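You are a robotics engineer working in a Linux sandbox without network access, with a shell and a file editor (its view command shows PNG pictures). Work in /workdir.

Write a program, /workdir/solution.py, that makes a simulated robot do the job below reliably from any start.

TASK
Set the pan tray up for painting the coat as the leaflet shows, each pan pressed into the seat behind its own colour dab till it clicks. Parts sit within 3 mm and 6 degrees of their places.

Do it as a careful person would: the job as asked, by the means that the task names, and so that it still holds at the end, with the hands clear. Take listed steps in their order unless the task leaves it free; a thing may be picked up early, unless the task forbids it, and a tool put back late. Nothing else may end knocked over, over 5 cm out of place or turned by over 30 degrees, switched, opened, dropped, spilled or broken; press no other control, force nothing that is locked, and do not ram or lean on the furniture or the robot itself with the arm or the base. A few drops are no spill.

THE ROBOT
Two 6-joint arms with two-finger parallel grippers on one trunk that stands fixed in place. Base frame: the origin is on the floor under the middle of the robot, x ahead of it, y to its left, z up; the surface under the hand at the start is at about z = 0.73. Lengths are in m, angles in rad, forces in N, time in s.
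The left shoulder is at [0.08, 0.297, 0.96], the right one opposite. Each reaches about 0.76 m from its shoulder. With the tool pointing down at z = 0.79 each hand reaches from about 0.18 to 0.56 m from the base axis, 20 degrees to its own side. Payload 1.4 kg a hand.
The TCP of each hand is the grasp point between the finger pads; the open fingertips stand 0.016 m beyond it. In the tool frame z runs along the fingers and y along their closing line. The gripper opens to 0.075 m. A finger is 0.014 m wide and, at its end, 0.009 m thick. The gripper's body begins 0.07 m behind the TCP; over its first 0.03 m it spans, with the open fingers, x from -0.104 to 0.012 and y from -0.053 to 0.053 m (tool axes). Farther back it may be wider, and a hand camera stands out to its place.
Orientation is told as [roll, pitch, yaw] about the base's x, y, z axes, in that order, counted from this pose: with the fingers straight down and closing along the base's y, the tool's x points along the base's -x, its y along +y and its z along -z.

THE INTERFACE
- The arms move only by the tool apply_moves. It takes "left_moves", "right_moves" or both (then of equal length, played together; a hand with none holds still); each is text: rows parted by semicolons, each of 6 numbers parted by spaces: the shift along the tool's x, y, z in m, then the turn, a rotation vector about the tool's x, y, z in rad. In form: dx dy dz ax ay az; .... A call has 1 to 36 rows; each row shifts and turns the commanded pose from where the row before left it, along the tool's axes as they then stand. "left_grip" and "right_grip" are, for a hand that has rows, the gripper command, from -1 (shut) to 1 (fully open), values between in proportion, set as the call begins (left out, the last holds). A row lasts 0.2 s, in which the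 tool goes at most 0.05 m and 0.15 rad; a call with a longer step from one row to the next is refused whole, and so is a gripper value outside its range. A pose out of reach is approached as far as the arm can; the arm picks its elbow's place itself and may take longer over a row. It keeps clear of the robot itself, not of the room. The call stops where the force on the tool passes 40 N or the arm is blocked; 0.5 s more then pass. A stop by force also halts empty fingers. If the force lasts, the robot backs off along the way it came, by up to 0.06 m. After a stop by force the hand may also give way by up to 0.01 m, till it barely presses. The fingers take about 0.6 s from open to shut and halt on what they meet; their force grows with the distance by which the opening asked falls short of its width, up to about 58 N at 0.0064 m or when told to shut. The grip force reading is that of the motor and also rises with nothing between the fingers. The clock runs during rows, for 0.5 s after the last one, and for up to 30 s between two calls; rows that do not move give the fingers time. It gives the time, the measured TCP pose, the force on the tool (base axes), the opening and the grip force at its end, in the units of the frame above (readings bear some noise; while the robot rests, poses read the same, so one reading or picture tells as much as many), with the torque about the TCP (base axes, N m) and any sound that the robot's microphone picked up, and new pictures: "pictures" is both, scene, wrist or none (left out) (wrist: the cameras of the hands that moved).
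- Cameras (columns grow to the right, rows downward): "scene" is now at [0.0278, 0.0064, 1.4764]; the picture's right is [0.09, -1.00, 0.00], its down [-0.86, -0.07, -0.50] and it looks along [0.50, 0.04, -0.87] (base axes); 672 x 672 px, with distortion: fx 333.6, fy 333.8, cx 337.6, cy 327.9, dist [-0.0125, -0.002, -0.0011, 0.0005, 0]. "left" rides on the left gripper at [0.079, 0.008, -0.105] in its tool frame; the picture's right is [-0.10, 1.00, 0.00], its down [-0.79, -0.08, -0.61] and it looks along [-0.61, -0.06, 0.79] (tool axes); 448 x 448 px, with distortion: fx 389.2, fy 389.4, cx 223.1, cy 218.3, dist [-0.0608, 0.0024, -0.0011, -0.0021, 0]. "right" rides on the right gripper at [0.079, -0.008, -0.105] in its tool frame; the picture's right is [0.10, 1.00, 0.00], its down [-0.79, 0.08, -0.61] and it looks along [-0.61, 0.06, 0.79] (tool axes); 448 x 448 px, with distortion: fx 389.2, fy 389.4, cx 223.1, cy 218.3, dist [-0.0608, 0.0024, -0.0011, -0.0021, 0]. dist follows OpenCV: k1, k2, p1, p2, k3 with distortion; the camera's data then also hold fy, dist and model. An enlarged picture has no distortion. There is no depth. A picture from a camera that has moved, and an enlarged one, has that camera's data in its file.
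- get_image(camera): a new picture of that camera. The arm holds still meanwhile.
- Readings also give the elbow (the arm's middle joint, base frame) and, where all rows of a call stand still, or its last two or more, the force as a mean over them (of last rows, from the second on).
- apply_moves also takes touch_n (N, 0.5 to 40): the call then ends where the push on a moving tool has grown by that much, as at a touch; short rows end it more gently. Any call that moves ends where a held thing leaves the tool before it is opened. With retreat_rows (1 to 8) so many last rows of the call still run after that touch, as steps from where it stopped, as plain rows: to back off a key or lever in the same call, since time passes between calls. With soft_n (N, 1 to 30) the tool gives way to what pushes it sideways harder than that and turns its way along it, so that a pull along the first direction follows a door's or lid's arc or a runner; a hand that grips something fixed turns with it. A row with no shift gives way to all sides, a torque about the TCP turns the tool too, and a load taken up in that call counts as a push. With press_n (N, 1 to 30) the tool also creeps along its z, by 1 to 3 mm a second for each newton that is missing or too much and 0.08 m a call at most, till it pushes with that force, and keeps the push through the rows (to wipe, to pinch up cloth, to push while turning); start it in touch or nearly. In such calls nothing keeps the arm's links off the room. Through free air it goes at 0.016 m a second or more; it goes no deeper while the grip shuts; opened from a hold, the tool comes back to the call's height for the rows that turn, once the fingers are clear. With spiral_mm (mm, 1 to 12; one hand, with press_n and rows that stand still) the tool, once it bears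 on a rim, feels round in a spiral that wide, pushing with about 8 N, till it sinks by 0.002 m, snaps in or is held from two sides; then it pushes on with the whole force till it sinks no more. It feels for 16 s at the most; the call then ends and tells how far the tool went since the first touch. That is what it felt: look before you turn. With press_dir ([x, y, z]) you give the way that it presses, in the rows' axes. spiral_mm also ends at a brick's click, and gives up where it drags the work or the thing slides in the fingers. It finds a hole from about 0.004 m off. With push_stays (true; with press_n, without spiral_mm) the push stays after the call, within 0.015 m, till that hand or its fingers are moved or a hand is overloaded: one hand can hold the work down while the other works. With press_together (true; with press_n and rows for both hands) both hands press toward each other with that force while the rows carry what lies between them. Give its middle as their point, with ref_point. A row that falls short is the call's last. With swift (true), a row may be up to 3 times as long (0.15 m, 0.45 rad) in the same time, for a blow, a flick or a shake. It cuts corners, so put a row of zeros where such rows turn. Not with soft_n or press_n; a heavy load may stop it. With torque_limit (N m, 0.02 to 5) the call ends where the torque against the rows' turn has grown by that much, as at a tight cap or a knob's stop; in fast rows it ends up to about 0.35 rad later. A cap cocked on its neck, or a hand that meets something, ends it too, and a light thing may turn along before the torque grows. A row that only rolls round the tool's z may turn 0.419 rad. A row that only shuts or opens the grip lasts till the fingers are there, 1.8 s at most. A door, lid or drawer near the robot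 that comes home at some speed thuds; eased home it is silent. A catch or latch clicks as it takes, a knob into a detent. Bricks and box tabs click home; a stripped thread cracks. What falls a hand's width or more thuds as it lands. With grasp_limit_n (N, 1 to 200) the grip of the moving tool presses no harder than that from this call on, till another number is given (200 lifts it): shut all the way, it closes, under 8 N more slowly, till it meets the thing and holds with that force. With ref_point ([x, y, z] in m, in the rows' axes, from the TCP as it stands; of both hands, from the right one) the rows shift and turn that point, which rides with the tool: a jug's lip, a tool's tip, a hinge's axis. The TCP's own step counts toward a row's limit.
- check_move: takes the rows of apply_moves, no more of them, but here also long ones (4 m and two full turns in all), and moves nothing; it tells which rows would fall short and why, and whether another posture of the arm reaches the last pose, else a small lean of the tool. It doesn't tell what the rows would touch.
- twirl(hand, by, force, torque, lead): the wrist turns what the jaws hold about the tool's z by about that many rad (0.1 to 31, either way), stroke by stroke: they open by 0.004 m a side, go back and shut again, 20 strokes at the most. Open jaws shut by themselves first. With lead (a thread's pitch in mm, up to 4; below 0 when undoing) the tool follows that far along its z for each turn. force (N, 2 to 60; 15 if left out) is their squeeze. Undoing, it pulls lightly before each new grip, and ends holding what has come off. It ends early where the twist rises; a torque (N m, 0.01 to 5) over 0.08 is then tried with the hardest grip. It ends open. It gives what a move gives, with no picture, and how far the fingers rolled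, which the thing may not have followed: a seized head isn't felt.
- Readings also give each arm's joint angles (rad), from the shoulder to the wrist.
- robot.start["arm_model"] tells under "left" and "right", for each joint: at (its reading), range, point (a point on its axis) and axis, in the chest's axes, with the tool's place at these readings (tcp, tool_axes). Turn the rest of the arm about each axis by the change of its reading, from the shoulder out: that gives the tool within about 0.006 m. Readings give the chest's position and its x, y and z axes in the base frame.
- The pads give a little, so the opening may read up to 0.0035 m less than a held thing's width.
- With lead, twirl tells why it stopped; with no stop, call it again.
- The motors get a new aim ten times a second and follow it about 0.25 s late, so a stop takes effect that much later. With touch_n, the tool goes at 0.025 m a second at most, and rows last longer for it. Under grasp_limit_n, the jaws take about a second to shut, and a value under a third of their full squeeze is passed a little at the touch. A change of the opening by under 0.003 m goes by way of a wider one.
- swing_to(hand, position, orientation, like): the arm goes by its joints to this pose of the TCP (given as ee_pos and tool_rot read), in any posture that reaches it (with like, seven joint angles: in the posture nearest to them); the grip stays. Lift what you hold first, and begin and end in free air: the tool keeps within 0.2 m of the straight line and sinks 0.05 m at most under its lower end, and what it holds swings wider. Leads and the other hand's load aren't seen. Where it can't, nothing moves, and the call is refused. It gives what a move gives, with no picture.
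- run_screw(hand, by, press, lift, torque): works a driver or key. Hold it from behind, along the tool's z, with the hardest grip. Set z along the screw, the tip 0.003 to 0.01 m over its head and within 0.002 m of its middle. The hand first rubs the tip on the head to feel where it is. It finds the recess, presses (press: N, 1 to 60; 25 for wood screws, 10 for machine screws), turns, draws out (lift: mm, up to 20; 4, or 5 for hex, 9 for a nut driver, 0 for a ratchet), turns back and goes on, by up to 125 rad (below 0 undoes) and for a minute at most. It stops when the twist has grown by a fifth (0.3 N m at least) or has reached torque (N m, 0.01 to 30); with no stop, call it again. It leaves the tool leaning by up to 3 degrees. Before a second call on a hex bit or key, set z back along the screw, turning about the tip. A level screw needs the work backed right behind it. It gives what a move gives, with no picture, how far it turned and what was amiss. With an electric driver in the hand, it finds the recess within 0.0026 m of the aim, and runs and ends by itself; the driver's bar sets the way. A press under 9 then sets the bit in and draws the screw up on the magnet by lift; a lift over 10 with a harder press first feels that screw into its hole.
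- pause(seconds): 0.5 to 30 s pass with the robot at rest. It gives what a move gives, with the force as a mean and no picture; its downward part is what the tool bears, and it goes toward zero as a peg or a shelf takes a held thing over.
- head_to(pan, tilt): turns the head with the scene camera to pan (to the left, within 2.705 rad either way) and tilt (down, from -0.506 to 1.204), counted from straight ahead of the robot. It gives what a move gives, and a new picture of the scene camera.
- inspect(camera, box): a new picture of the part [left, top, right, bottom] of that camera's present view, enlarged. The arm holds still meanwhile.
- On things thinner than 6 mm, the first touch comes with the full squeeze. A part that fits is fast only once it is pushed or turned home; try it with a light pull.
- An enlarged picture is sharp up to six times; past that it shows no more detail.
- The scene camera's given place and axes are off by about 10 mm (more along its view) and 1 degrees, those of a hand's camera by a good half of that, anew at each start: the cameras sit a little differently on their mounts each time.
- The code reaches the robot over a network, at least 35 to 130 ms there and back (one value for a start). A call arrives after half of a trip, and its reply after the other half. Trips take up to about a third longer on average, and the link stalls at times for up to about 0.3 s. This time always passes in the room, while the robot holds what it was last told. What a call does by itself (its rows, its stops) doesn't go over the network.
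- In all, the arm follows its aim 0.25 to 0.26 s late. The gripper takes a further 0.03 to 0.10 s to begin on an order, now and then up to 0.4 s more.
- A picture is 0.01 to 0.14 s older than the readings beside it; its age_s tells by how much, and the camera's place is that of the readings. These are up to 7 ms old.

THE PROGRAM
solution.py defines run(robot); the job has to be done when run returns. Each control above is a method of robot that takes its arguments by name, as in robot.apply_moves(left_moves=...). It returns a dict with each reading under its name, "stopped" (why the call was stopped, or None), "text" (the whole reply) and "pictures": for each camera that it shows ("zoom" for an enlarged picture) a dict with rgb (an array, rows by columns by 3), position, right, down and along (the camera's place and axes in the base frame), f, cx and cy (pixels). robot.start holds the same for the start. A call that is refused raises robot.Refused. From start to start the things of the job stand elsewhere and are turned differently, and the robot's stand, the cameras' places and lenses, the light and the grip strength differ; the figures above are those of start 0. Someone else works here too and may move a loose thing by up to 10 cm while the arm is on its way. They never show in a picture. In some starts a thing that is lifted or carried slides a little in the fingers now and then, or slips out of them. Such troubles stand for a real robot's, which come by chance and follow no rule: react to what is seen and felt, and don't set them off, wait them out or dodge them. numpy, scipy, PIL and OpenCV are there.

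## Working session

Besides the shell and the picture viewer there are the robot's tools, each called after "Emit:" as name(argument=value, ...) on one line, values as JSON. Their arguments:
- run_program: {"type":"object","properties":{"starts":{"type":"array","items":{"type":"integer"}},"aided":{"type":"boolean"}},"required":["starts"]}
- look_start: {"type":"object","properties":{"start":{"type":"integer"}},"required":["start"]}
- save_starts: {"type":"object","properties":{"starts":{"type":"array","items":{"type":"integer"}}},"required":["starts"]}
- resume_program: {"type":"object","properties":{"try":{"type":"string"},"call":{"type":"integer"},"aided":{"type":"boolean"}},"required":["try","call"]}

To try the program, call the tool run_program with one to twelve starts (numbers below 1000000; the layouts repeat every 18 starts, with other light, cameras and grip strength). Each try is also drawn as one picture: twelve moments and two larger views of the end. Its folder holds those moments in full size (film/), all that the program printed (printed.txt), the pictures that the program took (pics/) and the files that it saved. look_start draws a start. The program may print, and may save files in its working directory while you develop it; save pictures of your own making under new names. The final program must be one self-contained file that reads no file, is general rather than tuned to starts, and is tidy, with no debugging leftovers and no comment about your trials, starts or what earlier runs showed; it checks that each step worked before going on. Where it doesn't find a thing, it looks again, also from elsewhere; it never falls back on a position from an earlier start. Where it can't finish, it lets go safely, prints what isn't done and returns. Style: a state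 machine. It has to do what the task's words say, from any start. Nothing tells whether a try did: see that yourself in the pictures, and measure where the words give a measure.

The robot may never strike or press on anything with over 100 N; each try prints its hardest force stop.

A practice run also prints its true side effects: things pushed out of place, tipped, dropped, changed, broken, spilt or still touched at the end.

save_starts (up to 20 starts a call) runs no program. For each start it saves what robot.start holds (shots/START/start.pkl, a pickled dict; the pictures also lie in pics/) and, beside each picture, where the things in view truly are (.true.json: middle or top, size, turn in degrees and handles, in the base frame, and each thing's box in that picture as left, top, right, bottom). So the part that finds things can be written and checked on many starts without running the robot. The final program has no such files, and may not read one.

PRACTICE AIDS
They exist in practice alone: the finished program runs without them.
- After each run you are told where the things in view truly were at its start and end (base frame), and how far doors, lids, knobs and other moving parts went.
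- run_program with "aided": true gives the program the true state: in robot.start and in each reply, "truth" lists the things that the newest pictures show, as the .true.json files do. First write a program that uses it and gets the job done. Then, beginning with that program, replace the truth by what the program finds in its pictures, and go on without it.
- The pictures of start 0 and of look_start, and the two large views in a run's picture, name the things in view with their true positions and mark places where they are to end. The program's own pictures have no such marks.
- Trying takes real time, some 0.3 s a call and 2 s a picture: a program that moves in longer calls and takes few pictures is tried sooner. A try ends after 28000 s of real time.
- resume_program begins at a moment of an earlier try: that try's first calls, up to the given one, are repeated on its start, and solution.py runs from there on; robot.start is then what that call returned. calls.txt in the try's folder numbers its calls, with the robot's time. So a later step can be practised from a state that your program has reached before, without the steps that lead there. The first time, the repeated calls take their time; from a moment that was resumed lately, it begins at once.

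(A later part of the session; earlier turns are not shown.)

```bash
cd /workdir; cat src/p3*.py src/p4*.py
```

```text
# ------------------------------------------------------------------------------------ vision

class View:
    """A picture with its camera: pose in the world, lens, and the things that block its sight."""

    def __init__(self, picture, camera=None):
        self.rgb = picture["rgb"]
        self.smooth = cv2.GaussianBlur(self.rgb.astype(np.float32), (0, 0), 0.6)
        self.size = np.array(self.rgb.shape[1::-1])
        self.focal = np.array([picture["f"], picture.get("fy", picture["f"])])
        self.centre = np.array([picture["cx"], picture["cy"]])
        self.lens = picture.get("dist", np.zeros(5))
        u, _, v = np.linalg.svd(np.c_[picture["right"], picture["down"], picture["along"]])
        self.told = pose(1000 * np.array(picture["position"]), u @ v)
        self.camera = self.told if camera is None else camera
        self.blocks = []                    # (pose in the camera's frame, shape)
        self.strokes = None
        self.grey = np.full(3, 98.0)

    def hide(self, things):
        """Tells which things, as (pose, shape), may block the sight from now on."""
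        self.blocks = [(inv(self.camera) @ T, shape) for T, shape in things]

    def project(self, points):
        local = (points - self.camera[:3, 3]) @ self.camera[:3, :3]
        flat = local[..., :2] / np.maximum(local[..., 2:], 10)
        if self.lens.any():
            k1, k2, p1, p2, k3 = self.lens
            r = np.minimum((flat * flat).sum(-1, keepdims=True), 2.5)
            flat = flat * (1 + r * (k1 + r * (k2 + r * k3)) + 2 * flat @ [[p2], [p1]]) + r * (p2, p1)
        return flat * self.focal + self.centre

    def slopes(self, points):
        """Pixels per mm that points move in the picture along each world axis."""
        axes = self.camera[:3, :3].T
        local = ((points - self.camera[:3, 3]) @ axes.T)[..., None]
        depth = np.maximum(local[..., 2:, :], 10)
        return self.focal[:, None] * (axes[:2] - local[..., :2, :] / depth * axes[2]) / depth

    def shows(self, points, border=4):
        """Which world points lie in the picture and are not behind a known thing."""
        pixels = self.project(points)
        clear = ((pixels >= border) & (pixels < self.size - 1 - border)).all(1)
        for T, shape in self.blocks:
            back = inv(self.camera @ T)
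            clear[clear] = ~hidden(apply(back, points[clear]), inv(T)[:3, 3], shape.solids, 1.0)
        return clear

    def outline(self, shape, T, whole=False):
        """The edges of a shape that show: own-frame points, pixels and normals in the picture."""
        points, tangents = shape.seen_from((inv(T) @ self.camera)[:3, 3])
        if not whole:
            clear = self.shows(apply(T, points))
            points, tangents = points[clear], tangents[clear]
        pixels = self.project(apply(T, points))
        along = self.project(apply(T, points + 0.1 * tangents)) - pixels
        return points, pixels, along[:, ::-1] * (-1, 1) / (norm(along, axis=1)[:, None] + 1e-12)

    def share(self, shape, T):
        """How much of a shape's outline the picture shows."""
        return self.shows(apply(T, self.outline(shape, T, whole=True)[0])).mean()

    def sample(self, pixels, image=None):
        pixels = np.asarray(pixels, np.float32)
        return cv2.remap(self.smooth if image is None else image, pixels[..., 0], pixels[..., 1],
                         cv2.INTER_CUBIC, borderMode=cv2.BORDER_REPLICATE)

    def colour(self, points):
        return np.median(self.sample(self.project(points)[None])[0], axis=0)

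    def tones(self, colours):
        """Lightness and chroma against the mat's colour, which cancels the light."""
        ratio = np.log(np.maximum(colours, 4) / self.grey)
        return np.concatenate([ratio.mean(-1, keepdims=True), ratio - ratio.mean(-1, keepdims=True)], -1)

    def erase(self, shape, T):
        """Takes a thing that is accounted for out of the search for others."""
        pixels = np.round(self.outline(shape, T)[1] / 2 - 0.25).astype(np.int32)
        for strokes in self.stroke_maps() if len(pixels) else []:
            if len(shape.skin):
                cv2.fillConvexPoly(strokes, cv2.convexHull(pixels), -0.05)
            for pixel in pixels:
                cv2.circle(strokes, pixel, 1, 0, -1)

    def edges_near(self, pixels, normals, reach):
        """For each pixel, how far along its normal the likeliest edge lies, and how sure it is."""
        steps = np.arange(-reach - 1, reach + 1.01, 0.5)
        across = pixels[:, None] + normals[:, None] * steps[:, None]
        along = normals[:, None, ::-1] * (-1, 1)
        profile = sum(self.sample(across + k * along) for k in (-2, -1, 0, 1, 2)) / 5
        rise = norm(profile[:, 2:] - profile[:, :-2], axis=2) / np.sqrt(3)
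        before, peak, after = rise[:, :-2], rise[:, 1:-1], rise[:, 2:]
        merit = np.sqrt(peak) * np.exp(-0.5 * (steps[2:-2] / (0.6 * reach)) ** 2)
        merit *= (peak >= before) & (peak > after) & (peak > 1.5)
        best = np.arange(len(pixels)), merit.argmax(1)
        bend = np.minimum(before[best] - 2 * peak[best] + after[best], -1e-6)
        offset = steps[2:-2][best[1]] + np.clip((before[best] - after[best]) / bend / 4, -.5, .5)
        return offset, (merit[best] > 0) * np.minimum(peak[best] / 6, 1)

    def stroke_maps(self):
        """How much each spot looks like an edge, at half size, for eight directions of the normal."""
        if self.strokes is None:
            dx, dy = (cv2.Sobel(self.smooth, cv2.CV_32F, *d) / 8 for d in ((1, 0), (0, 1)))
            xx, xy, yy = (dx * dx).mean(2), (dx * dy).mean(2), (dy * dy).mean(2)
            total = xx + yy + 1e-3
            self.strokes = []
            for angle in np.arange(8) * np.pi / 8:
                cos, sin = float(np.cos(angle)), float(np.sin(angle))
                share = (xx * cos ** 2 + 2 * xy * cos * sin + yy * sin ** 2) / total
                stroke = halved(total / (total + 16) * share * share * share)
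                near, wide = (cv2.GaussianBlur(stroke, (0, 0), blur) for blur in (0.6, 4))
                self.strokes.append(near - 0.7 * wide)
        return self.strokes


def halved(image):
    return cv2.resize(image, None, fx=0.5, fy=0.5, interpolation=cv2.INTER_AREA)


def directions(normals):
    """Which of the eight stroke maps suits each normal."""
    return np.round(np.arctan2(normals[:, 1], normals[:, 0]) * 8 / np.pi).astype(int) % 8


def window_mean(maps, pixels, reach):
    """The mean, over pixels and their half-size maps, of the square windows round them."""
    total = np.zeros((2 * reach + 1, 2 * reach + 1), np.float32)
    for image, (u, v) in zip(maps, (np.round(pixels / 2 - 0.25).astype(int) - reach).tolist()):
        piece = image[max(v, 0):max(v + 2 * reach + 1, 0), max(u, 0):max(u + 2 * reach + 1, 0)]
        top, left = max(-v, 0), max(-u, 0)
        total[top:top + piece.shape[0], left:left + piece.shape[1]] += piece
    return total / max(len(pixels), 1)


def slide(view, shape, T, reach, depth=1.0, tint=None, count=1):
    """Slides a shape's outline over the picture by up to reach mm: the best (merit, pose) pairs.

    depth weighs a change of height against a level shift; tint is a map of the shape's colour.
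    """
    points, pixels, normals = view.outline(shape, T, whole=tint is not None)
    if len(pixels) < 12:
        return []
    every = slice(None, None, len(pixels) // (200 if tint is None else 70) + 1)
    middle = norm(pixels - pixels.mean(0), axis=1).argmin()
    anchor = apply(T, points[[middle]])[0]
    scale = norm(view.slopes(anchor)) / 2.8
    radius = int(reach * scale) + 1
    merit = window_mean([view.stroke_maps()[way] for way in directions(normals[every])], pixels[every], radius)
    if tint is not None:
        spots = view.project(apply(T, shape.skin))
        merit += 0.25 * window_mean([tint] * len(spots), spots, radius)
    found = []
    for _ in range(count):
        _, best, _, at = cv2.minMaxLoc(merit)
        cv2.circle(merit, at, int(8 * scale), -1, -1)
        point, target = anchor.copy(), pixels[middle] + 2 * (np.array(at) - radius)
        for _ in range(2):
            slopes = view.slopes(point)
            loose = (slopes * (1, 1, depth ** 2 + 1e-4)).T
            point += loose @ np.linalg.solve(slopes @ loose, target - view.project(point))
        found.append((best, pose(point - anchor, np.eye(3)) @ T))
    return found


def fit(views, shape, T, spread, prior=None, reaches=(5, 4, 3, 2, 1.5, 1.5), frame=np.eye(3)):
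    """Draws a shape's edges onto those in the pictures, held to a prior pose by its spread.

    Gives the pose, the share of its edges that the pictures bear out, and the pose's spread.
    """
    prior = T if prior is None else prior
    axes = np.kron(np.eye(2), frame) / spread
    stiffness = axes @ axes.T
    for reach in reaches:
        pairs = []
        for view in views:
            points, pixels, normals = view.outline(shape, T)
            if len(points):
                offset, sure = view.edges_near(pixels, normals, reach)
                pairs.append((view, points, pixels + normals * offset[:, None], normals, sure))
        if sum(len(pair[1]) for pair in pairs) < 12:
            return T, 0.0, np.array(spread, float)
        sure = np.concatenate([pair[4] for pair in pairs])
        for _ in range(3):
            rows, misses = [], []
            for view, points, targets, normals, _ in pairs:
                world = apply(T, points)
                pull = np.einsum("pi,pij->pj", normals, view.slopes(world))
                rows.append(np.c_[pull, np.radians(np.cross(world - T[:3, 3], pull))])
                misses.append(((targets - view.project(world)) * normals).sum(1))
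            rows, misses = np.concatenate(rows), np.concatenate(misses)
            weights = sure / (1 + (misses / (0.4 * reach)) ** 2) ** 2
            knowledge = rows.T @ (rows * weights[:, None]) + stiffness
            T = moved(T, np.linalg.solve(knowledge, rows.T @ (weights * misses)
                                         + stiffness @ gap(T, prior)))
    support = np.mean(sure / (1 + (misses / 1.0) ** 4))
    return T, support, np.sqrt(np.diag(inv(knowledge)))


def swarm_search(view, shape, T, spread, frame):
    """A few poses round T whose edges lie on those of the picture: a swarm of poses closes in on them."""
    points, _, normals = view.outline(shape, T)
    if len(points) < 12:
        return []
    every = slice(None, None, len(points) // 100 + 1)
    points, ways = points[every], directions(normals[every])
    middle = apply(T, points.mean(0)[None])[0]
    random = np.random.default_rng(0)
    swarm = np.zeros((1, 6))
    for count, scatter, blur, kept in ((4000, 1.0, 2.0, 80), (25, 0.3, 1.2, 50), (25, 0.12, 0.6, 30), (25, 0.05, 0.3, 150)):
        swarm = (swarm[:, None] + scatter * random.standard_normal((len(swarm), count, 6))).reshape(-1, 6)
        steps = (swarm * spread).reshape(-1, 2, 3) @ frame.T
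        poses = np.tile(np.eye(4), (len(swarm), 1, 1))
        poses[:, :3, :3] = Rotation.from_rotvec(steps[:, 1], degrees=True).as_matrix()
        poses[:, :3, 3] = middle + steps[:, 0] - poses[:, :3, :3] @ middle
        poses = poses @ T
        maps = np.array([cv2.GaussianBlur(strokes, (0, 0), blur) for strokes in view.stroke_maps()])
        cells = (view.project(apply(poses, points)) / 2 + 0.25).clip(0, view.size / 2 - 1).astype(int)
        merit = maps[ways, cells[..., 1], cells[..., 0]].mean(1)
        best = np.argsort(0.004 * merit.max() * (swarm ** 2).sum(1) - merit)[:kept]
        swarm, poses = swarm[best], poses[best]
    found = []
    for T in poses:
        if len(found) < 3 and all(norm(gap(T, other)) > 2 for other in found):
            found.append(T)
    return found


def locate(view, shape, prior, spread, frame=np.eye(3), enough=0.88):
    """Like fit, for a shape that may lie some way off. The spread counts along the axes of frame."""
    best = fit([view], shape, prior, spread, frame=frame)
    for centre, share in ((prior, 1.0), (None, 0.3)):
        if best[1] < enough:
            starts = swarm_search(view, shape, best[0] if centre is None else centre, share * np.array(spread), frame)
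            best = max([best] + [fit([view], shape, T, spread, prior, frame=frame) for T in starts], key=lambda result: result[1])
    return best


def unlike(tones, tone):
    """How far tones lie from a thing's own, in units of what light and gloss can do to it."""
    chroma = norm(tones[..., 1:] - tone[1:], axis=-1) / (0.06 + 0.25 * norm(tone[1:]))
    return np.hypot(chroma, (tones[..., 0] - tone[0]) / 0.5)

# ------------------------------------------------------------------------------- the work place

TIPS = np.array([pose()] + [pose(turn=axis * angle) for axis in circle((0, 0, 0), 1, 12) for angle in range(4, 33, 4)])


class Part:
    """A loose thing: how it looks, where it lies (T, None while unknown) and where it belongs."""

    def __init__(self, name, shape, tone, seat, depth):
        self.name, self.shape, self.tone = name, shape, np.array(tone)
        self.look = BLANK_PAN if shape is PAN and unlike(self.tone, np.array(WHITE)) < 1.5 else shape
        self.seat = seat                    # its place in the tray's frame
        self.goal = None                    # and in the world
        self.depth = depth                  # how far it sinks past the rim of its seat
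        self.bulk = shape.bulk() * ((1, 0, 1) if shape is BRUSH else 1)
        self.T = None
        self.home = self.clicked = False
        self.tries = self.relays = 0
        self.failed = []                    # (arm, tool pose) of the holds that did not work
        self.sought = []                    # the places where a hand's camera did not find it
        self.post = None                    # (arm, tool pose) from which it was seen in its seat

    def off_goal(self, T):
        """The least shift and turn that take a pose of the part to its goal."""
        return gap(T, likest(self.shape, self.goal, T))

    def sits(self, T):
        """Whether a pose of the part is that in its seat, as near as a camera tells."""
        off = self.off_goal(T)
        return norm(off[:2]) < 1.8 and abs(off[2]) < 2.8 and norm(off[3:]) < 3.8


def likest(shape, T, other):
    """Among the poses that look the same as T, the one turned least from another."""
    if shape.round or shape is BRUSH:
        turn = (inv(T) @ other)[:3, :3]
        a, b = (0, 1) if shape.round else (1, 2)
        return T @ spin(shape.axis, np.degrees(np.arctan2(turn[b, a] - turn[a, b], turn[a, a] + turn[b, b])))
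    return max((T @ same for same in shape.same), key=lambda S: np.sum(S[:3, :3] * other[:3, :3]))


def levelled(shape, T):
    """The nearest pose in which a shape lies flat."""
    if shape is BRUSH:
        return pose(T[:3, 3], Z * np.degrees(np.arctan2(T[1, 0], T[0, 0])))
    up = T[2, :3]
    if shape.round:
        flat = Z * np.sign(up[2]) if abs(up[2]) > 0.7 else up * (1, 1, 0)
    else:
        flat = np.where(abs(up) == abs(up).max(), up, 0)
    turn = Rotation.align_vectors([Z], [T[:3, :3] @ flat / norm(flat)])[0]
    return pose(T[:3, 3], turn.as_matrix() @ T[:3, :3])


def attitudes(shape, tumbled):
    """The turns in which a search tries a shape."""
    if shape is BRUSH:
        return [] if tumbled else [spin(Z, yaw) for yaw in range(2, 362, 4)]
    if shape.round and not tumbled:
        return [pose()] + [spin(Z, yaw) @ spin(X, 20) for yaw in range(0, 360, 45)]
    return [spin(Z, yaw) @ stance for stance in (shape.stances[1:] if tumbled else shape.stances[:1])
            for yaw in range(0, 360 if abs(stance[2, 2]) < 0.5 else 1 if shape.round else 180, 15)]


class World:
    """The tray, the leaflet and the parts, as the cameras have found them."""

    def __init__(self, tray, leaflet, dabs):
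        self.mat, self.tray, self.leaflet = tray, None, leaflet

        def part(name, shape, tone, place, floor, depth, yaw=0):
            return Part(name, shape, tone, pose((*place, floor + shape.half[2]), Z * yaw), depth)

        self.parts = [part(f"pan {k % 5 + 1} of the {('back', 'front')[k // 5]} row", PAN, dab, seat, PLATE, 3.5)
                      for k, (seat, dab) in enumerate(zip(SEATS, dabs))]
        self.parts += [part(f"{name} dipper", DIPPER, STEEL, ring, PLATE, 4.7)
                       for name, ring in zip(("back", "front"), RINGS)]
        self.parts += [part("mixing dish", DISH, TEAL, RINGS[2], PLATE, 4.7),
                       part("brush rest", REST, BLACK, SLOT, PLATE, 5.6)]
        self.parts += [part(f"{name} brush", BRUSH, tone, (SLOT[0] + side * NOTCH, BRUSH_MIDDLE),
                            PLATE + NOTCH_FLOOR, 5, 90)
                       for name, tone, side in (("blue", BLUE, 1), ("yellow", YELLOW, -1))]
        self.put_tray(tray)

    def put_tray(self, tray):
        """Notes where the tray is, with the seats and what sits in them."""
        self.tray = tray
        for part in self.parts:
            part.goal = tray @ part.seat
            if part.home:
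                part.T = part.goal

    def floor(self, points):
        """The height of the table, the mat or the tray under some points."""
        heights = np.full(len(points), -MAT_THICKNESS)
        for frame, blocks in ((self.mat, ON_MAT), (self.tray, ON_TRAY)):
            x, y, _ = apply(inv(frame), points).T
            for middle_x, middle_y, half_x, half_y, top in blocks:
                heights[(abs(x - middle_x) <= half_x) & (abs(y - middle_y) <= half_y) & (heights < top)] = top
        return MAT_TOP + heights

    def obstacles(self, but=None):
        """All that a hand must keep clear of, as (pose, half size, whether round); table and mat come first."""
        found = [(frame @ pose((x, y, top - 50)), (half_x, half_y, 50), False)
                 for frame, blocks in ((self.mat, ON_MAT + POSTS), (self.tray, ON_TRAY))
                 for x, y, half_x, half_y, top in blocks]
        found += [(part.T, part.shape.half, part.shape.round)
                  for part in self.parts if part is not but and part.T is not None]
        found += [(self.leaflet @ pose((30, 0, 150)), (35, 215, 160), False),
                  (self.mat @ pose((300, 540, 200)), (300, 100, 400), False),      # the shelf
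                  (pose((0, 0, 825)), (172, 430, 17), False)]                       # the robot's plate
        return found + [(pose((60, y, 930)), (62, 62, 90), True) for y in (-300, 300)]

    def misfit(self, view, part, T):
        """How little the colour seen at a pose is that of the part."""
        spots = apply(T, part.shape.skin)
        spots = spots[view.shows(spots)]
        if len(spots) < 3:
            return 1.0
        tone = view.tones(view.colour(spots))
        if part.shape is PAN and (view.camera[:3, 3] - T[:3, 3]) @ T[:3, 2] < 100:
            return 0.7 + unlike(tone, np.array(WHITE) - (0.3, 0, 0, 0)) / 2
        return unlike(tone, part.tone)

    def rise(self, part, T):
        """How far a pose, or each of a stack, must go up for the part to just touch what is under it."""
        points = apply(T, part.bulk)
        return (self.floor(points.reshape(-1, 3)).reshape(points.shape[:-1]) - points[..., 2]).max(-1)

    def uneven(self, part, T):
        """Whether a part at this pose lies on or near a step, where it may be tipped."""
        return np.ptp(self.floor(apply(T, 1.2 * part.bulk))) > 0

    def on_tray(self, T):
        return (abs((inv(self.tray) @ T)[:2, 3]) < TRAY.half[:2] + 10).all()

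    def laid(self, part, T):
        """A pose put down on what is under it, and levelled unless it is plainly tipped."""
        flat = levelled(part.shape, T)
        T = flat if part.shape is BRUSH or norm(gap(T, flat)[3:]) < 6 else T
        return raised(T, self.rise(part, T))

    def settle(self, view, part, T):
        """Fits a pose near T in which the part lies level or tipped over an edge: (pose, support)."""
        results = []
        for tipping in (False, True):
            S, sight = T, T[:3, 3] - view.camera[:3, 3]
            for reaches in ((4, 3, 2), (2, 1.5)):
                S = levelled(part.shape, S)
                if tipping:
                    tips = pose(S[:3, 3]) @ TIPS @ pose(turn=S[:3, :3])
                    S = tips[self.rise(part, tips).argmin()]
                for _ in range(3):
                    S = pose(0.8 * sight * self.rise(part, S) / sight[2]) @ S
                lean = 2 if tipping else 0.3
                S, support, _ = fit([view], part.shape, S, (4, 4, 0.7, lean, lean, 8), reaches=reaches)
            results.append((S, support))
            if part.shape is BRUSH or support < 0.3 or not self.uneven(part, S):
                break
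        return max(results, key=lambda result: result[1])

    def sightings(self, view, parts, tumbled):
        """Places in a picture where one of these parts, all of one shape, may lie."""
        shape = parts[0].shape
        tones = [part.tone for part in parts] + ([np.array(WHITE)] if tumbled and shape is PAN else [])
        seen = view.tones(halved(view.smooth))
        tint = np.max([np.exp(-unlike(seen, tone) ** 2 / 2) for tone in tones], axis=0).astype(np.float32)
        tinted = cv2.erode(tint, np.ones((2, 2))) > 0.5
        turns = [raised(turn, -apply(turn, parts[0].bulk)[:, 2].min()) for turn in attitudes(shape, tumbled)]
        rough = []
        for x, y in itertools.product(range(-150, 400, 150), range(-680, 400, 150)):
            tile = self.mat @ pose((x, y, 0))
            pixels = view.project(apply(tile, corners((-70, -70, 0), (70, 70, 20))))
            (left, top), (right, bottom) = np.clip([pixels.min(0), pixels.max(0)], 0, view.size).astype(int) // 2
            if tinted[top:bottom, left:right].any():
                for turn in turns:
                    rough += slide(view, shape, tile @ turn, 90, 0, tint, 1 + len(parts) // 2)
        chosen = []
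        for _, T in sorted(rough, key=lambda pair: -pair[0]):
            close = sum(norm(T[:3, 3] - other[:3, 3]) < 14 for other in chosen)
            if close < 3 and self.on_table(T):
                chosen.append(T)
                if len(chosen) == 3 * len(parts) + 8:
                    break
        found = []
        for T in chosen:
            T, support = self.settle(view, parts[0], slide(view, shape, T, 6, 0, tint)[0][1])
            merit = slide(view, shape, T, 0, 0, tint)[0][0]
            found.append(((0.6 * support + 0.7 * merit) * min(1, view.share(shape, T) + 0.2), view, T))
        return found

    def on_table(self, T):
        x, y, _ = (inv(self.mat) @ T)[:3, 3]
        behind, along, _ = (inv(self.leaflet) @ T)[:3, 3]
        return -230 < x < 480 and y < 440 and not (behind > -8 and abs(along) < 225 + behind / 2)

    def follow_tray(self, views):
        """Finds the tray again, in case that it has been shifted."""
        tries = [self.tray] + [T for yaw in range(-20, 21, 4) for _, T in slide(views[0], TRAY, self.tray @ spin(Z, yaw), 120, 0)]
        T, support, _ = max((fit(views, TRAY, T, (5, 5, 0.01, 0.01, 0.01, 3)) for T in tries), key=lambda result: result[1])
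        if support > 0.5 and norm(gap(self.tray, T)) > 1.5:
            self.put_tray(pose((*T[:2, 3], MAT_TOP), Z * gap(pose(), T)[5]))

    def search(self, views):
        """Looks all over the pictures for the parts whose place is not known."""
        known = [(part.shape, part.T) for part in self.parts if part.T is not None]
        for view, thing in itertools.product(views, [(TRAY, self.tray), (MAT, self.mat)] + known):
            view.erase(*thing)
        pans, dippers, others = self.parts[:10], self.parts[10:12], self.parts[12:]
        for group in [pans] + [[part] for part in others] + [dippers]:
            found = []
            for tumbled, enough in ((False, 0.72), (True, 0.52)):
                missing = [part for part in group if part.T is None]
                if missing and (not tumbled or any(part.tries for part in missing)):
                    found += [item for view in views for item in self.sightings(view, missing, tumbled)]
                if missing:
                    self.assign(views, missing, found, enough)

    def track(self, views, part):
        """Checks that a part is still at its last place. One that was in its seat is only doubted."""
        views = [view for view in views if view.shows(apply(part.T, part.bulk)).all()]
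        for view in views:
            view.hide([(other.T, other.shape) for other in self.parts if other is not part and other.T is not None])
            look = part.look.sunk(part.depth) if part.home else part.look
            T, support, _ = locate(view, look, part.T, (4, 4, 0.3, 1, 1, 3), enough=0.7)
            there = support > 0.55 and self.misfit(view, part, T) < 2.3
            view.hide([])
            if there and part.home:
                part.home = norm(part.off_goal(T)[:2]) < 2.5
            elif there:
                part.T = T
            if there:
                return
        if views:
            part.T, part.home = part.T if part.post else None, False

    def assign(self, views, parts, found, enough):
        """Gives each part the sighting that suits it best."""
        taken = [part.T for part in self.parts if part.T is not None]
        distinct = []
        for quality, view, T in sorted(found, key=lambda item: -item[0]):
            suits = [quality - 0.03 * self.misfit(view, part, T) ** 2
                     - 0.1 * sum(norm(T[:2, 3] - place) < 15 for place in part.sought) for part in parts]
            if max(suits) > enough and all(norm(T[:3, 3] - other[:3, 3]) > 15 for other in taken):
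                taken.append(T)
                distinct.append((suits, T))
        worth = np.array([suits for suits, _ in distinct]).reshape(-1, len(parts)) - enough
        for row, column in zip(*linear_sum_assignment(np.maximum(worth, 0), maximize=True)):
            if worth[row, column] > 0:
                parts[column].T = distinct[row][1]
                for view in views:
                    view.erase(parts[column].shape, parts[column].T)


def find_tray(view):
    """The tray's rough pose from a picture of the whole table, or None."""
    rough = [pair for x in (350, 500) for y in (-100, 50, 200) for yaw in (-8, -4, 0, 4, 8)
             for pair in slide(view, TRAY_ON_MAT, pose((x, y, MAT_TOP), Z * yaw), 100, 0)]
    fits = [fit([view], TRAY_ON_MAT, T, (20, 20, 15, 1.5, 1.5, 4))
            for _, T in sorted(rough, key=lambda pair: -pair[0])[:5]]
    T, support, _ = max(fits, key=lambda result: result[1])
    return T if support > 0.45 else None


def refine_tray(views, rough):
    """The tray's pose from enlarged pictures, or None."""
    spread = (20, 20, 15, 1.5, 1.5, 2)
    starts = [T for yaw in (-3, 0, 3) for _, T in slide(views[0], TRAY, rough @ spin(Z, yaw), 80, 0)]
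    T, support, _ = max((fit(views, TRAY, T, spread, reaches=(6, 4, 3, 2, 1.5, 1.5)) for T in starts),
                        key=lambda result: result[1])
    return T if support > 0.55 else None


def take_light(view, tray):
    """Notes the mat's colour in a picture."""
    spots = apply(tray, np.array([(x, y, 0) for x in range(-165, 160, 15) for y in range(-340, 341, 20)
                                  if abs(x) > 110 or abs(y) > 145]))
    spots = spots[view.shows(spots)]
    if len(spots) > 10:
        view.grey = view.colour(spots)


def find_mount(view, mount, opening):
    """The camera's pose in the tool frame, from the fingers in its picture."""
    hand, tool = hand_shape(opening), view.camera @ inv(mount)
    starts = [T for depth in (-8, -4, 0, 4, 8) for _, T in slide(view, hand, pose(depth * view.camera[:3, 2]) @ tool, 18)]
    T, support, _ = max((fit([view], hand, T, (5, 5, 5, 0.6, 0.6, 0.6), tool, (8, 6, 4, 3, 2, 1.5)) for T in starts),
                        key=lambda result: result[1])
    return inv(T) @ view.camera


def find_leaflet(views, tray):
    rough = [pair for view in views for yaw in np.arange(-14, 15, 1.0)
             for pair in slide(view, LEAFLET, tray @ pose((220, 0, -MAT_THICKNESS), Z * yaw)
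                               @ spin(Y, LEAFLET_SLANT), 90, 0, count=2)]
    starts = [T for _, T in sorted(rough, key=lambda pair: -pair[0]) if (inv(tray) @ T)[0, 3] > 175][:12]
    fits = [fit(views, LEAFLET, T, (10, 10, 0.3, 0.3, 2, 3)) for T in starts]
    return max(fits, key=lambda result: result[1])[0]


def read_dabs(view, tray):
    patch = np.array([(x - DAB_BEFORE_SEAT, y, PLATE) for x in (-1, 0, 1) for y in (-3, 0, 3, 6)])
    return [view.tones(view.colour(apply(tray, patch + (*seat, 0)))) for seat in SEATS]
```

```bash
cd /workdir; cat src/p5*.py src/p6*.py
```

```text
# ---------------------------------------------------------------------------------- the arms

SHOULDER, WRIST, LONGEST = np.array([60.0, 300, 960]), np.array([-44, 0, -166.3]), 512.0
CAMERA = np.array([79.0, 8, -105])
DOWN = np.diag([-1.0, 1, -1])
OPEN = 75.0
STILL = "0 0 0 0 0 0"


class Trouble(Exception):
    """A step did not work."""


def posture(side, T):
    """For a tool pose, or a stack: the arm's swing, its wrist's place out and up, and the wrist's angles."""
    x, y, z = np.moveaxis(T[..., :3, :3], -2, 0)
    wrist = T[..., :3, 3] + T[..., :3, :3] @ WRIST - SHOULDER * (1, side, 1)
    swing = np.arctan2(wrist[..., 1:2], wrist[..., :1])
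    ahead, aside = np.cos(swing) * x + np.sin(swing) * y, np.cos(swing) * y - np.sin(swing) * x
    pitch = np.arctan2(ahead[..., 2:], z[..., 2:]) % (2 * np.pi)
    first = np.cos(pitch) * ahead - np.sin(pitch) * z
    return np.concatenate([swing, norm(wrist[..., :2], axis=-1, keepdims=True) - 20 - 74 * np.sin(pitch),
                           wrist[..., 2:] - 74 * np.cos(pitch), pitch, -np.arcsin(aside[..., 2:].clip(-1, 1)),
                           np.arctan2(-first[..., 1:2], first[..., :1])], -1)


def tools_in(side, postures):
    """The tool poses of a stack of postures."""
    swing, out, up, pitch, yaw, roll = postures.T
    radius = out + 20 + 74 * np.sin(pitch)
    T = np.tile(np.eye(4), (len(postures), 1, 1))
    T[:, :3, :3] = (Rotation.from_euler("ZYX", np.c_[swing, pitch, yaw])
                    * Rotation.from_rotvec(np.outer(roll, Z))).as_matrix()
    T[:, :3, 3] = (np.c_[radius * np.cos(swing), radius * np.sin(swing), up + 74 * np.cos(pitch)]
                   + SHOULDER * (1, side, 1) - T[:, :3, :3] @ WRIST)
    return T


def slack(postures):
    """How far postures are from the arm's nearest limit, in degrees or, for its stretch, in mm."""
    swing, out, up, pitch, yaw, roll = np.moveaxis(postures, -1, 0)
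    stretch = np.hypot(out, up)
    bend = np.arccos(((stretch ** 2 - 264 ** 2 - 252.2 ** 2) / (2 * 264 * 252.2)).clip(-1, 1))
    shoulder = np.arctan2(out, up) - np.arctan2(252.2 * np.sin(bend), 264 + 252.2 * np.cos(bend))
    elbow = bend + 0.24
    left = [1.9 - abs(swing), 1.5 + shoulder, 3.0 - elbow, 1.53 - abs(pitch - shoulder - elbow),
            1.53 - abs(yaw), 2.05 - abs(roll)]
    return np.minimum(np.degrees(np.min(left, axis=0)), LONGEST - stretch)


def hand_cloud(opening):
    """Points over the hand in the tool frame, each with the room that it asks for."""
    points = []
    for z in (16, 12, 8, 3, -3, -9, -15, -24, -34, -45, -57, -70):
        back, thick = np.interp(-z, (-16, -8, 15, 70), (-7, -9, -28, -80)), np.interp(-z, (15, 70), (9, 29))
        points += [(x, side * (opening / 2 + out), z, max(0, -z / 20)) for side in (1, -1) for out in (0, thick)
                   for x in np.linspace(back, 7 if z > 10 else 8.5, 4)]
    points += [(x, y, z, 9) for z, half in ((-72, 53), (-105, 70)) for y in np.linspace(-half, half, 7)
               for x in np.linspace(-102, 10, 6) if z > -100 or x in (-102, 10)]
    points += [(79, y, -105, 24) for y in (-8, 8)] + [(x, 0, -112, 22) for x in (30, 55)] + [(*WRIST, 50)]
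    return np.array(points, float)


def clearance(obstacles, poses, cloud, enough):
    """For each of a stack of poses, how far the cloud that it carries stays from the obstacles, up to enough."""
    points = (poses[:, :3, :3] @ cloud[:, :3].T + poses[:, :3, 3:]).transpose(1, 2, 0).astype(np.float32)
    low, high = points.min(2) - cloud[:, 3] - enough, points.max(2) + cloud[:, 3] + enough
    least = np.full(len(poses), float(enough))
    for T, half, is_round in obstacles:
        extent = abs(T[:3, :3]) @ half
        near = ((low.T < T[:3, 3] + extent) & (high.T > T[:3, 3] - extent)).all(1)
        if near.any():
            back = inv(T).astype(np.float32)
            local = abs(np.tensordot(back[:3, :3], points[:, near], 1) + back[:3, 3, None, None])
            if is_round:
                local[0], local[1] = np.hypot(local[0], local[1]), 0
            beyond = local - np.float32(half)[:, None, None]
            distance = np.sqrt((beyond.clip(0) ** 2).sum(0)) + beyond.max(0).clip(None, 0)
            least = np.minimum(least, (distance - cloud[near, 3:]).min(0))
    return least


class Arm:
    """One arm, with what its camera has taught about where the hand truly is."""

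    def __init__(self, robot, name):
        self.robot, self.name = robot, name
        self.side = 1 if name == "left" else -1
        self.fixes = []                     # (posture, shift and turn from the read wrist to the true one)
        self.opening = OPEN                 # as last ordered
        self.lead = np.zeros(6)             # how far small moves have put the command ahead of the tool
        self.clicked = False
        self.note(robot.start)
        told = inv(self.read) @ View(robot.start["pictures"][name]).told
        self.mount = pose(CAMERA * (1, self.side, 1), told[:3, :3])
        self.rest = pose((220, 450 * self.side, 980), DOWN)

    def note(self, reply):
        turn = Rotation.from_euler("xyz", reply[self.name + "_tool_rot"]).as_matrix()
        self.read = pose(1000 * np.array(reply[self.name + "_ee_pos"]), turn @ DOWN)
        self.width = 1000 * reply[self.name + "_width"]
        self.clicked |= "snap" in str(reply.get("heard"))
        self.reply = reply

    def apart(self, T):
        """How far the arm's posture at a pose is from that of each fix."""
        postures = np.reshape([fix[0] for fix in self.fixes], (-1, 6))
        return norm((postures - posture(self.side, T)) / (1, 250, 250, 1, 1, 2), axis=1)

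    def error(self, T):
        weights = 1 / (self.apart(T) ** 2 + 0.02 ** 2) ** 2
        return weights @ [fix[1] for fix in self.fixes] / weights.sum() if self.fixes else np.zeros(6)

    @property
    def tool(self):
        return self.true_for(self.read)

    def true_for(self, reading):
        return moved(reading @ pose(WRIST), self.error(reading)) @ pose(-WRIST)

    def reading_for(self, T):
        reading = T
        for _ in range(3):
            reading = moved(T @ pose(WRIST), -self.error(reading)) @ pose(-WRIST)
        return reading

    def learn(self, tool):
        """Notes where the tool truly is now."""
        self.fixes = [fix for fix, apart in zip(self.fixes, self.apart(self.read)) if apart > 0.15]
        self.fixes.append((posture(self.side, self.read), gap(self.read @ pose(WRIST), tool @ pose(WRIST))))

    def postures(self, tools):
        """The postures for true tool poses, allowing for the arm's usual error."""
        shift = np.median([fix[1][:3] for fix in self.fixes], axis=0) if self.fixes else np.zeros(3)
        return posture(self.side, pose(-shift) @ tools)

    def order(self, rows, opening=None, **options):
        if opening is not None:
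            options[self.name + "_grip"] = float(2 * opening / OPEN - 1)
            self.opening = opening
        self.note(self.robot.apply_moves(**{self.name + "_moves": ";".join(rows)}, **options))
        return self.reply

    def rows_through(self, readings, stride):
        rows, here = [], self.read
        for there in readings:
            step = gap(pose(), inv(here) @ there)
            count = int(max(norm(step[:3]) / stride, norm(step[3:]) / 7)) + 1
            for k in range(count):
                shift = pose(turn=-step[3:] * k / count)[:3, :3] @ step[:3] / count
                rows.append(" ".join(f"{value:.6f}" for value in np.r_[shift / 1000, np.radians(step[3:] / count)]))
            here = there
        return rows

    def follow(self, path, stride=35, opening=None):
        """Takes the tool through a list of true poses."""
        rows = self.rows_through([self.reading_for(T) for T in path], stride)
        self.lead = np.zeros(6)
        for first in range(0, len(rows), 35):
            if self.order(rows[first:first + 35] + [STILL], opening)["stopped"]:
                raise Trouble(f"the {self.name} arm was stopped: {self.reply['stopped']}")
            opening = None

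    def nudge(self, by):
        """A small move. What the soft joints leave undone of it adds to the command's lead."""
        before, lead = self.tool, self.lead
        self.follow([moved(before, by)], 10)
        self.lead = lead + by - gap(before, self.tool)

    def relax(self):
        """Takes most of the command's lead back, so that the hand bears on little."""
        if norm(self.lead[:3]) > 5:
            self.nudge(-0.7 * self.lead)

    def lift(self, height):
        """Draws the hand straight up."""
        self.follow([moved(self.tool, np.r_[Z * height - self.lead[:3], -self.lead[3:]])], 8)

    def steer(self, T, across, upright):
        """Takes the tool to a nearby pose, and mends what the joints' friction leaves undone."""
        for step in range(14):
            miss = gap(self.tool, T)
            if norm(miss[:2]) < across and abs(miss[2]) < upright and norm(miss[3:]) < 1.2:
                return
            if norm(self.lead[:3]) > 18:
                break
            self.nudge(miss * (0.55 if norm(miss[:3]) < 5 else 0.9))
            across, upright = across + 0.03 * step, upright + 0.03 * step
        if norm(gap(self.tool, T)[:3]) > 4:
            raise Trouble(f"the {self.name} hand does not get to its aim")

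    def sink(self, T, lead, force):
        """Lowers the tool along the plumb line of a pose till something clicks or bears it."""
        for _ in range(30):
            bears = -self.lead[2] > lead or self.reply[self.name + "_contact_force"][2] > force
            if self.clicked or bears:
                return
            by = 0.55 * gap(self.tool, T)
            by[2] = -2.0 if self.lead[2] > -9 else -3.0
            self.nudge(by)

    def grip(self, opening, **options):
        self.order([STILL], opening, **options)

    def route(self, goal, obstacles, cloud, margin):
        """The lowest way that keeps a cloud of points clear, to a pose at or above a goal."""
        start, aim = self.read, self.reading_for(goal)
        ends = posture(self.side, np.array([start, aim]))
        turn = np.degrees(abs(ends[1] - ends[0])[[0, 3, 4, 5]].max())
        part = np.linspace(0, 1, int(max(norm(gap(start, aim)[:3]) / 22, turn / 6)) + 2)
        slope = start[2, 3] + part * (aim[2, 3] - start[2, 3])
        best = None
        for lift, pull in itertools.product(range(0, 161, 8), (0, 60, -50, 130)):
            postures = np.linspace(*ends, len(part))
            postures[:, 1] -= pull * np.sin(np.pi * part)
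            postures[:, 2] += np.maximum(slope, slope.min() + lift) - tools_in(self.side, postures)[:, 2, 3]
            postures[:, 1] = np.minimum(postures[:, 1], np.sqrt(LONGEST ** 2 - postures[:, 2] ** 2))
            path = np.array([self.true_for(T) for T in tools_in(self.side, postures)])
            room = min(clearance(obstacles, path, cloud, margin).min(), margin + 2 + 2 * slack(postures)[1:].min())
            if best is None or room > best[0] + 1:
                best = room, list(path)
            if room >= margin:
                break
        room, path = best
        if room < 0:
            raise Trouble(f"the {self.name} arm has no free way")
        lower = np.array([raised(goal, height) for height in np.linspace(path[-1][2, 3] - goal[2, 3], 0, 20)])
        clear = np.cumprod(clearance(obstacles, lower, cloud, margin) >= room).sum()
        return path + list(lower[1:clear][-1:])

    def see(self):
        return View(self.robot.get_image(camera=self.name)["pictures"][self.name], self.tool @ self.mount)


# ---------------------------------------------------------------------------------- planning

PLAYS = (1.8, 2.8, 4, 6)                    # how far each finger may open to let go
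PICK_PLAYS = (7, 3.5, 2.2)                  # and to get round a part
RELAY_COST = 4.0


class Holds:
    """The ways to pinch a shape: tool poses in its frame, widths, and the cost of a scant pinch."""

    def __init__(self, shape, face, axes):
        pad = np.array([(x, 0, z) for x in np.arange(-6.5, 7) for z in np.arange(-7.5, 16)])
        found = []
        for (axis, extra), angle, depth in itertools.product(axes, range(0, 360, 10), np.arange(-6, 10, 1.25)):
            H = spin(Z, 90 * axis[0]) @ spin(Y, angle) @ pose(Z * (depth - 16))
            area = (abs(apply(H, pad)) <= face).all(1).sum()
            if area > 25:
                found.append((H, 2 * shape.half @ axis, extra + 2 * np.log(250 / area)))
        self.poses, self.widths, self.costs = (np.array(column) for column in zip(*found))


HOLDS = {PAN: Holds(PAN, PAN.half, [(Y, 0), (X, 0.5)]), REST: Holds(REST, REST.half, [(Y, 0), (X, 1.5)]),
         DIPPER: Holds(DIPPER, (4, 19, 15), [(Y, 0)]), DISH: Holds(DISH, (4, 26, 9), [(Y, 0)]),
         BRUSH: Holds(BRUSH, (40, 5, 3), [(Y, 0)])}


class Leg:
    """One carry of a part: with this arm and hold, from one pose of the part to another."""

    def __init__(self, cost, arm, part, index, start, play, end, last):
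        self.cost, self.arm, self.last = cost, arm, last
        self.hold, self.width = HOLDS[part.shape].poses[index], HOLDS[part.shape].widths[index]
        self.start, self.end, self.play = start, end, play
        self.opening = min(self.width + 2 * play, OPEN)


def efforts(arm, shape, T, obstacles, play):
    """For each hold of a shape at a pose: its cost, and the look-alike pose that suits it best."""
    holds = HOLDS[shape]
    alike = T @ np.array(shape.same)
    tools = alike[:, None] @ holds.poses
    room = slack(arm.postures(tools)).clip(-1)
    lean, eye = 180 - tilt(tools), tools[..., 2, :3] @ CAMERA
    cost = 10 * np.exp(-room / 6) + (lean / 25) ** 2 + ((90 - eye).clip(0) / 40) ** 2
    cost[(room < 0) | (lean > 62)] = np.inf
    for width in np.unique(holds.widths):
        live = np.isfinite(cost) & (holds.widths == width)
        if live.any():
            clear = clearance(obstacles, tools[live], hand_cloud(width + 2 * play), 7).clip(0)
            cost[live] += np.where(clear > 0.8, 4 * np.exp(-clear / 1.5), np.inf)
    return cost.min(0), alike[cost.argmin(0)]


def picks(arm, part, T, obstacles):
    """For each hold: the cost of taking a part up, its look-alike pose and each finger's play."""
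    costs, starts = (np.array(column) for column in zip(*(efforts(arm, part.shape, T, obstacles, play) for play in PICK_PLAYS)))
    costs += 14 / np.array(PICK_PLAYS)[:, None] - 2
    choice = costs.argmin(0), np.arange(costs.shape[1])
    cost, starts = costs[choice] + HOLDS[part.shape].costs, starts[choice]
    for failed_arm, tool in part.failed:
        if failed_arm is arm:
            cost += 3 * (np.sum((starts @ HOLDS[part.shape].poses)[:, :3, :3] * tool[:3, :3], axis=(1, 2)) > 2.95)
    return cost, starts, np.array(PICK_PLAYS)[choice[0]]


def free_spots(world, part, obstacles):
    """Roomy places on the mat, handy for both arms."""
    spots = np.array([world.mat @ pose((x, y, 0)) for x in range(-150, 136, 15) for y in range(-320, 321, 20)])
    standing = [(T, np.add(half, Z * 40), is_round) for T, half, is_round in obstacles[2:]]
    room = clearance(standing, spots, np.array([[0, 0, 0, part.shape.half.max()]]), 30)
    merit = room - 0.06 * norm(spots[:, :2, 3] - (380, 0), axis=1)
    chosen = []
    for k in np.argsort(-merit):
        if room[k] > 6 and len(chosen) < 7 and all(norm(spots[k] - other) > 60 for other in chosen):
            chosen.append(spots[k])
    return chosen


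def plan_leg(world, arms, part):
    """The best next carry: home if one hold serves well for that, else to a spot on the mat."""
    obstacles = world.obstacles(but=part)
    taking = [picks(arm, part, part.T, obstacles) for arm in arms]
    seating = [efforts(arm, part.shape, part.goal, obstacles, PLAYS[0]) for arm in arms]

    def best(putting, extra, last):
        totals = [take[0] + put[0] * (2 if last else 1) + extra for take, put in zip(taking, putting)]
        a, k = np.unravel_index(np.argmin(totals), np.shape(totals))
        return Leg(totals[a][k], arms[a], part, k, taking[a][1][k], taking[a][2][k], putting[a][1][k], last)

    legs = [best(seating, 0, True)]
    least = min((HOLDS[part.shape].costs + 2 * cost).min() for cost, _ in seating)
    if legs[0].cost > min(cost.min() for cost, _, _ in taking) + least + RELAY_COST + 2 * part.relays:
        for spot, yaw in itertools.product(free_spots(world, part, obstacles), range(0, 180, 180 if part.shape.round else 30)):
            T = spot @ pose(Z * part.shape.half[2], Z * yaw)
            putting = [efforts(arm, part.shape, T, obstacles, 7) for arm in arms]
            onward = min((put[0] + HOLDS[part.shape].costs + 2 * seat[0]).min() for put, seat in zip(putting, seating))
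            legs.append(best(putting, onward + RELAY_COST + 2 * part.relays, False))
    leg = min(legs, key=lambda leg: leg.cost)
    return leg if np.isfinite(leg.cost) else None
```

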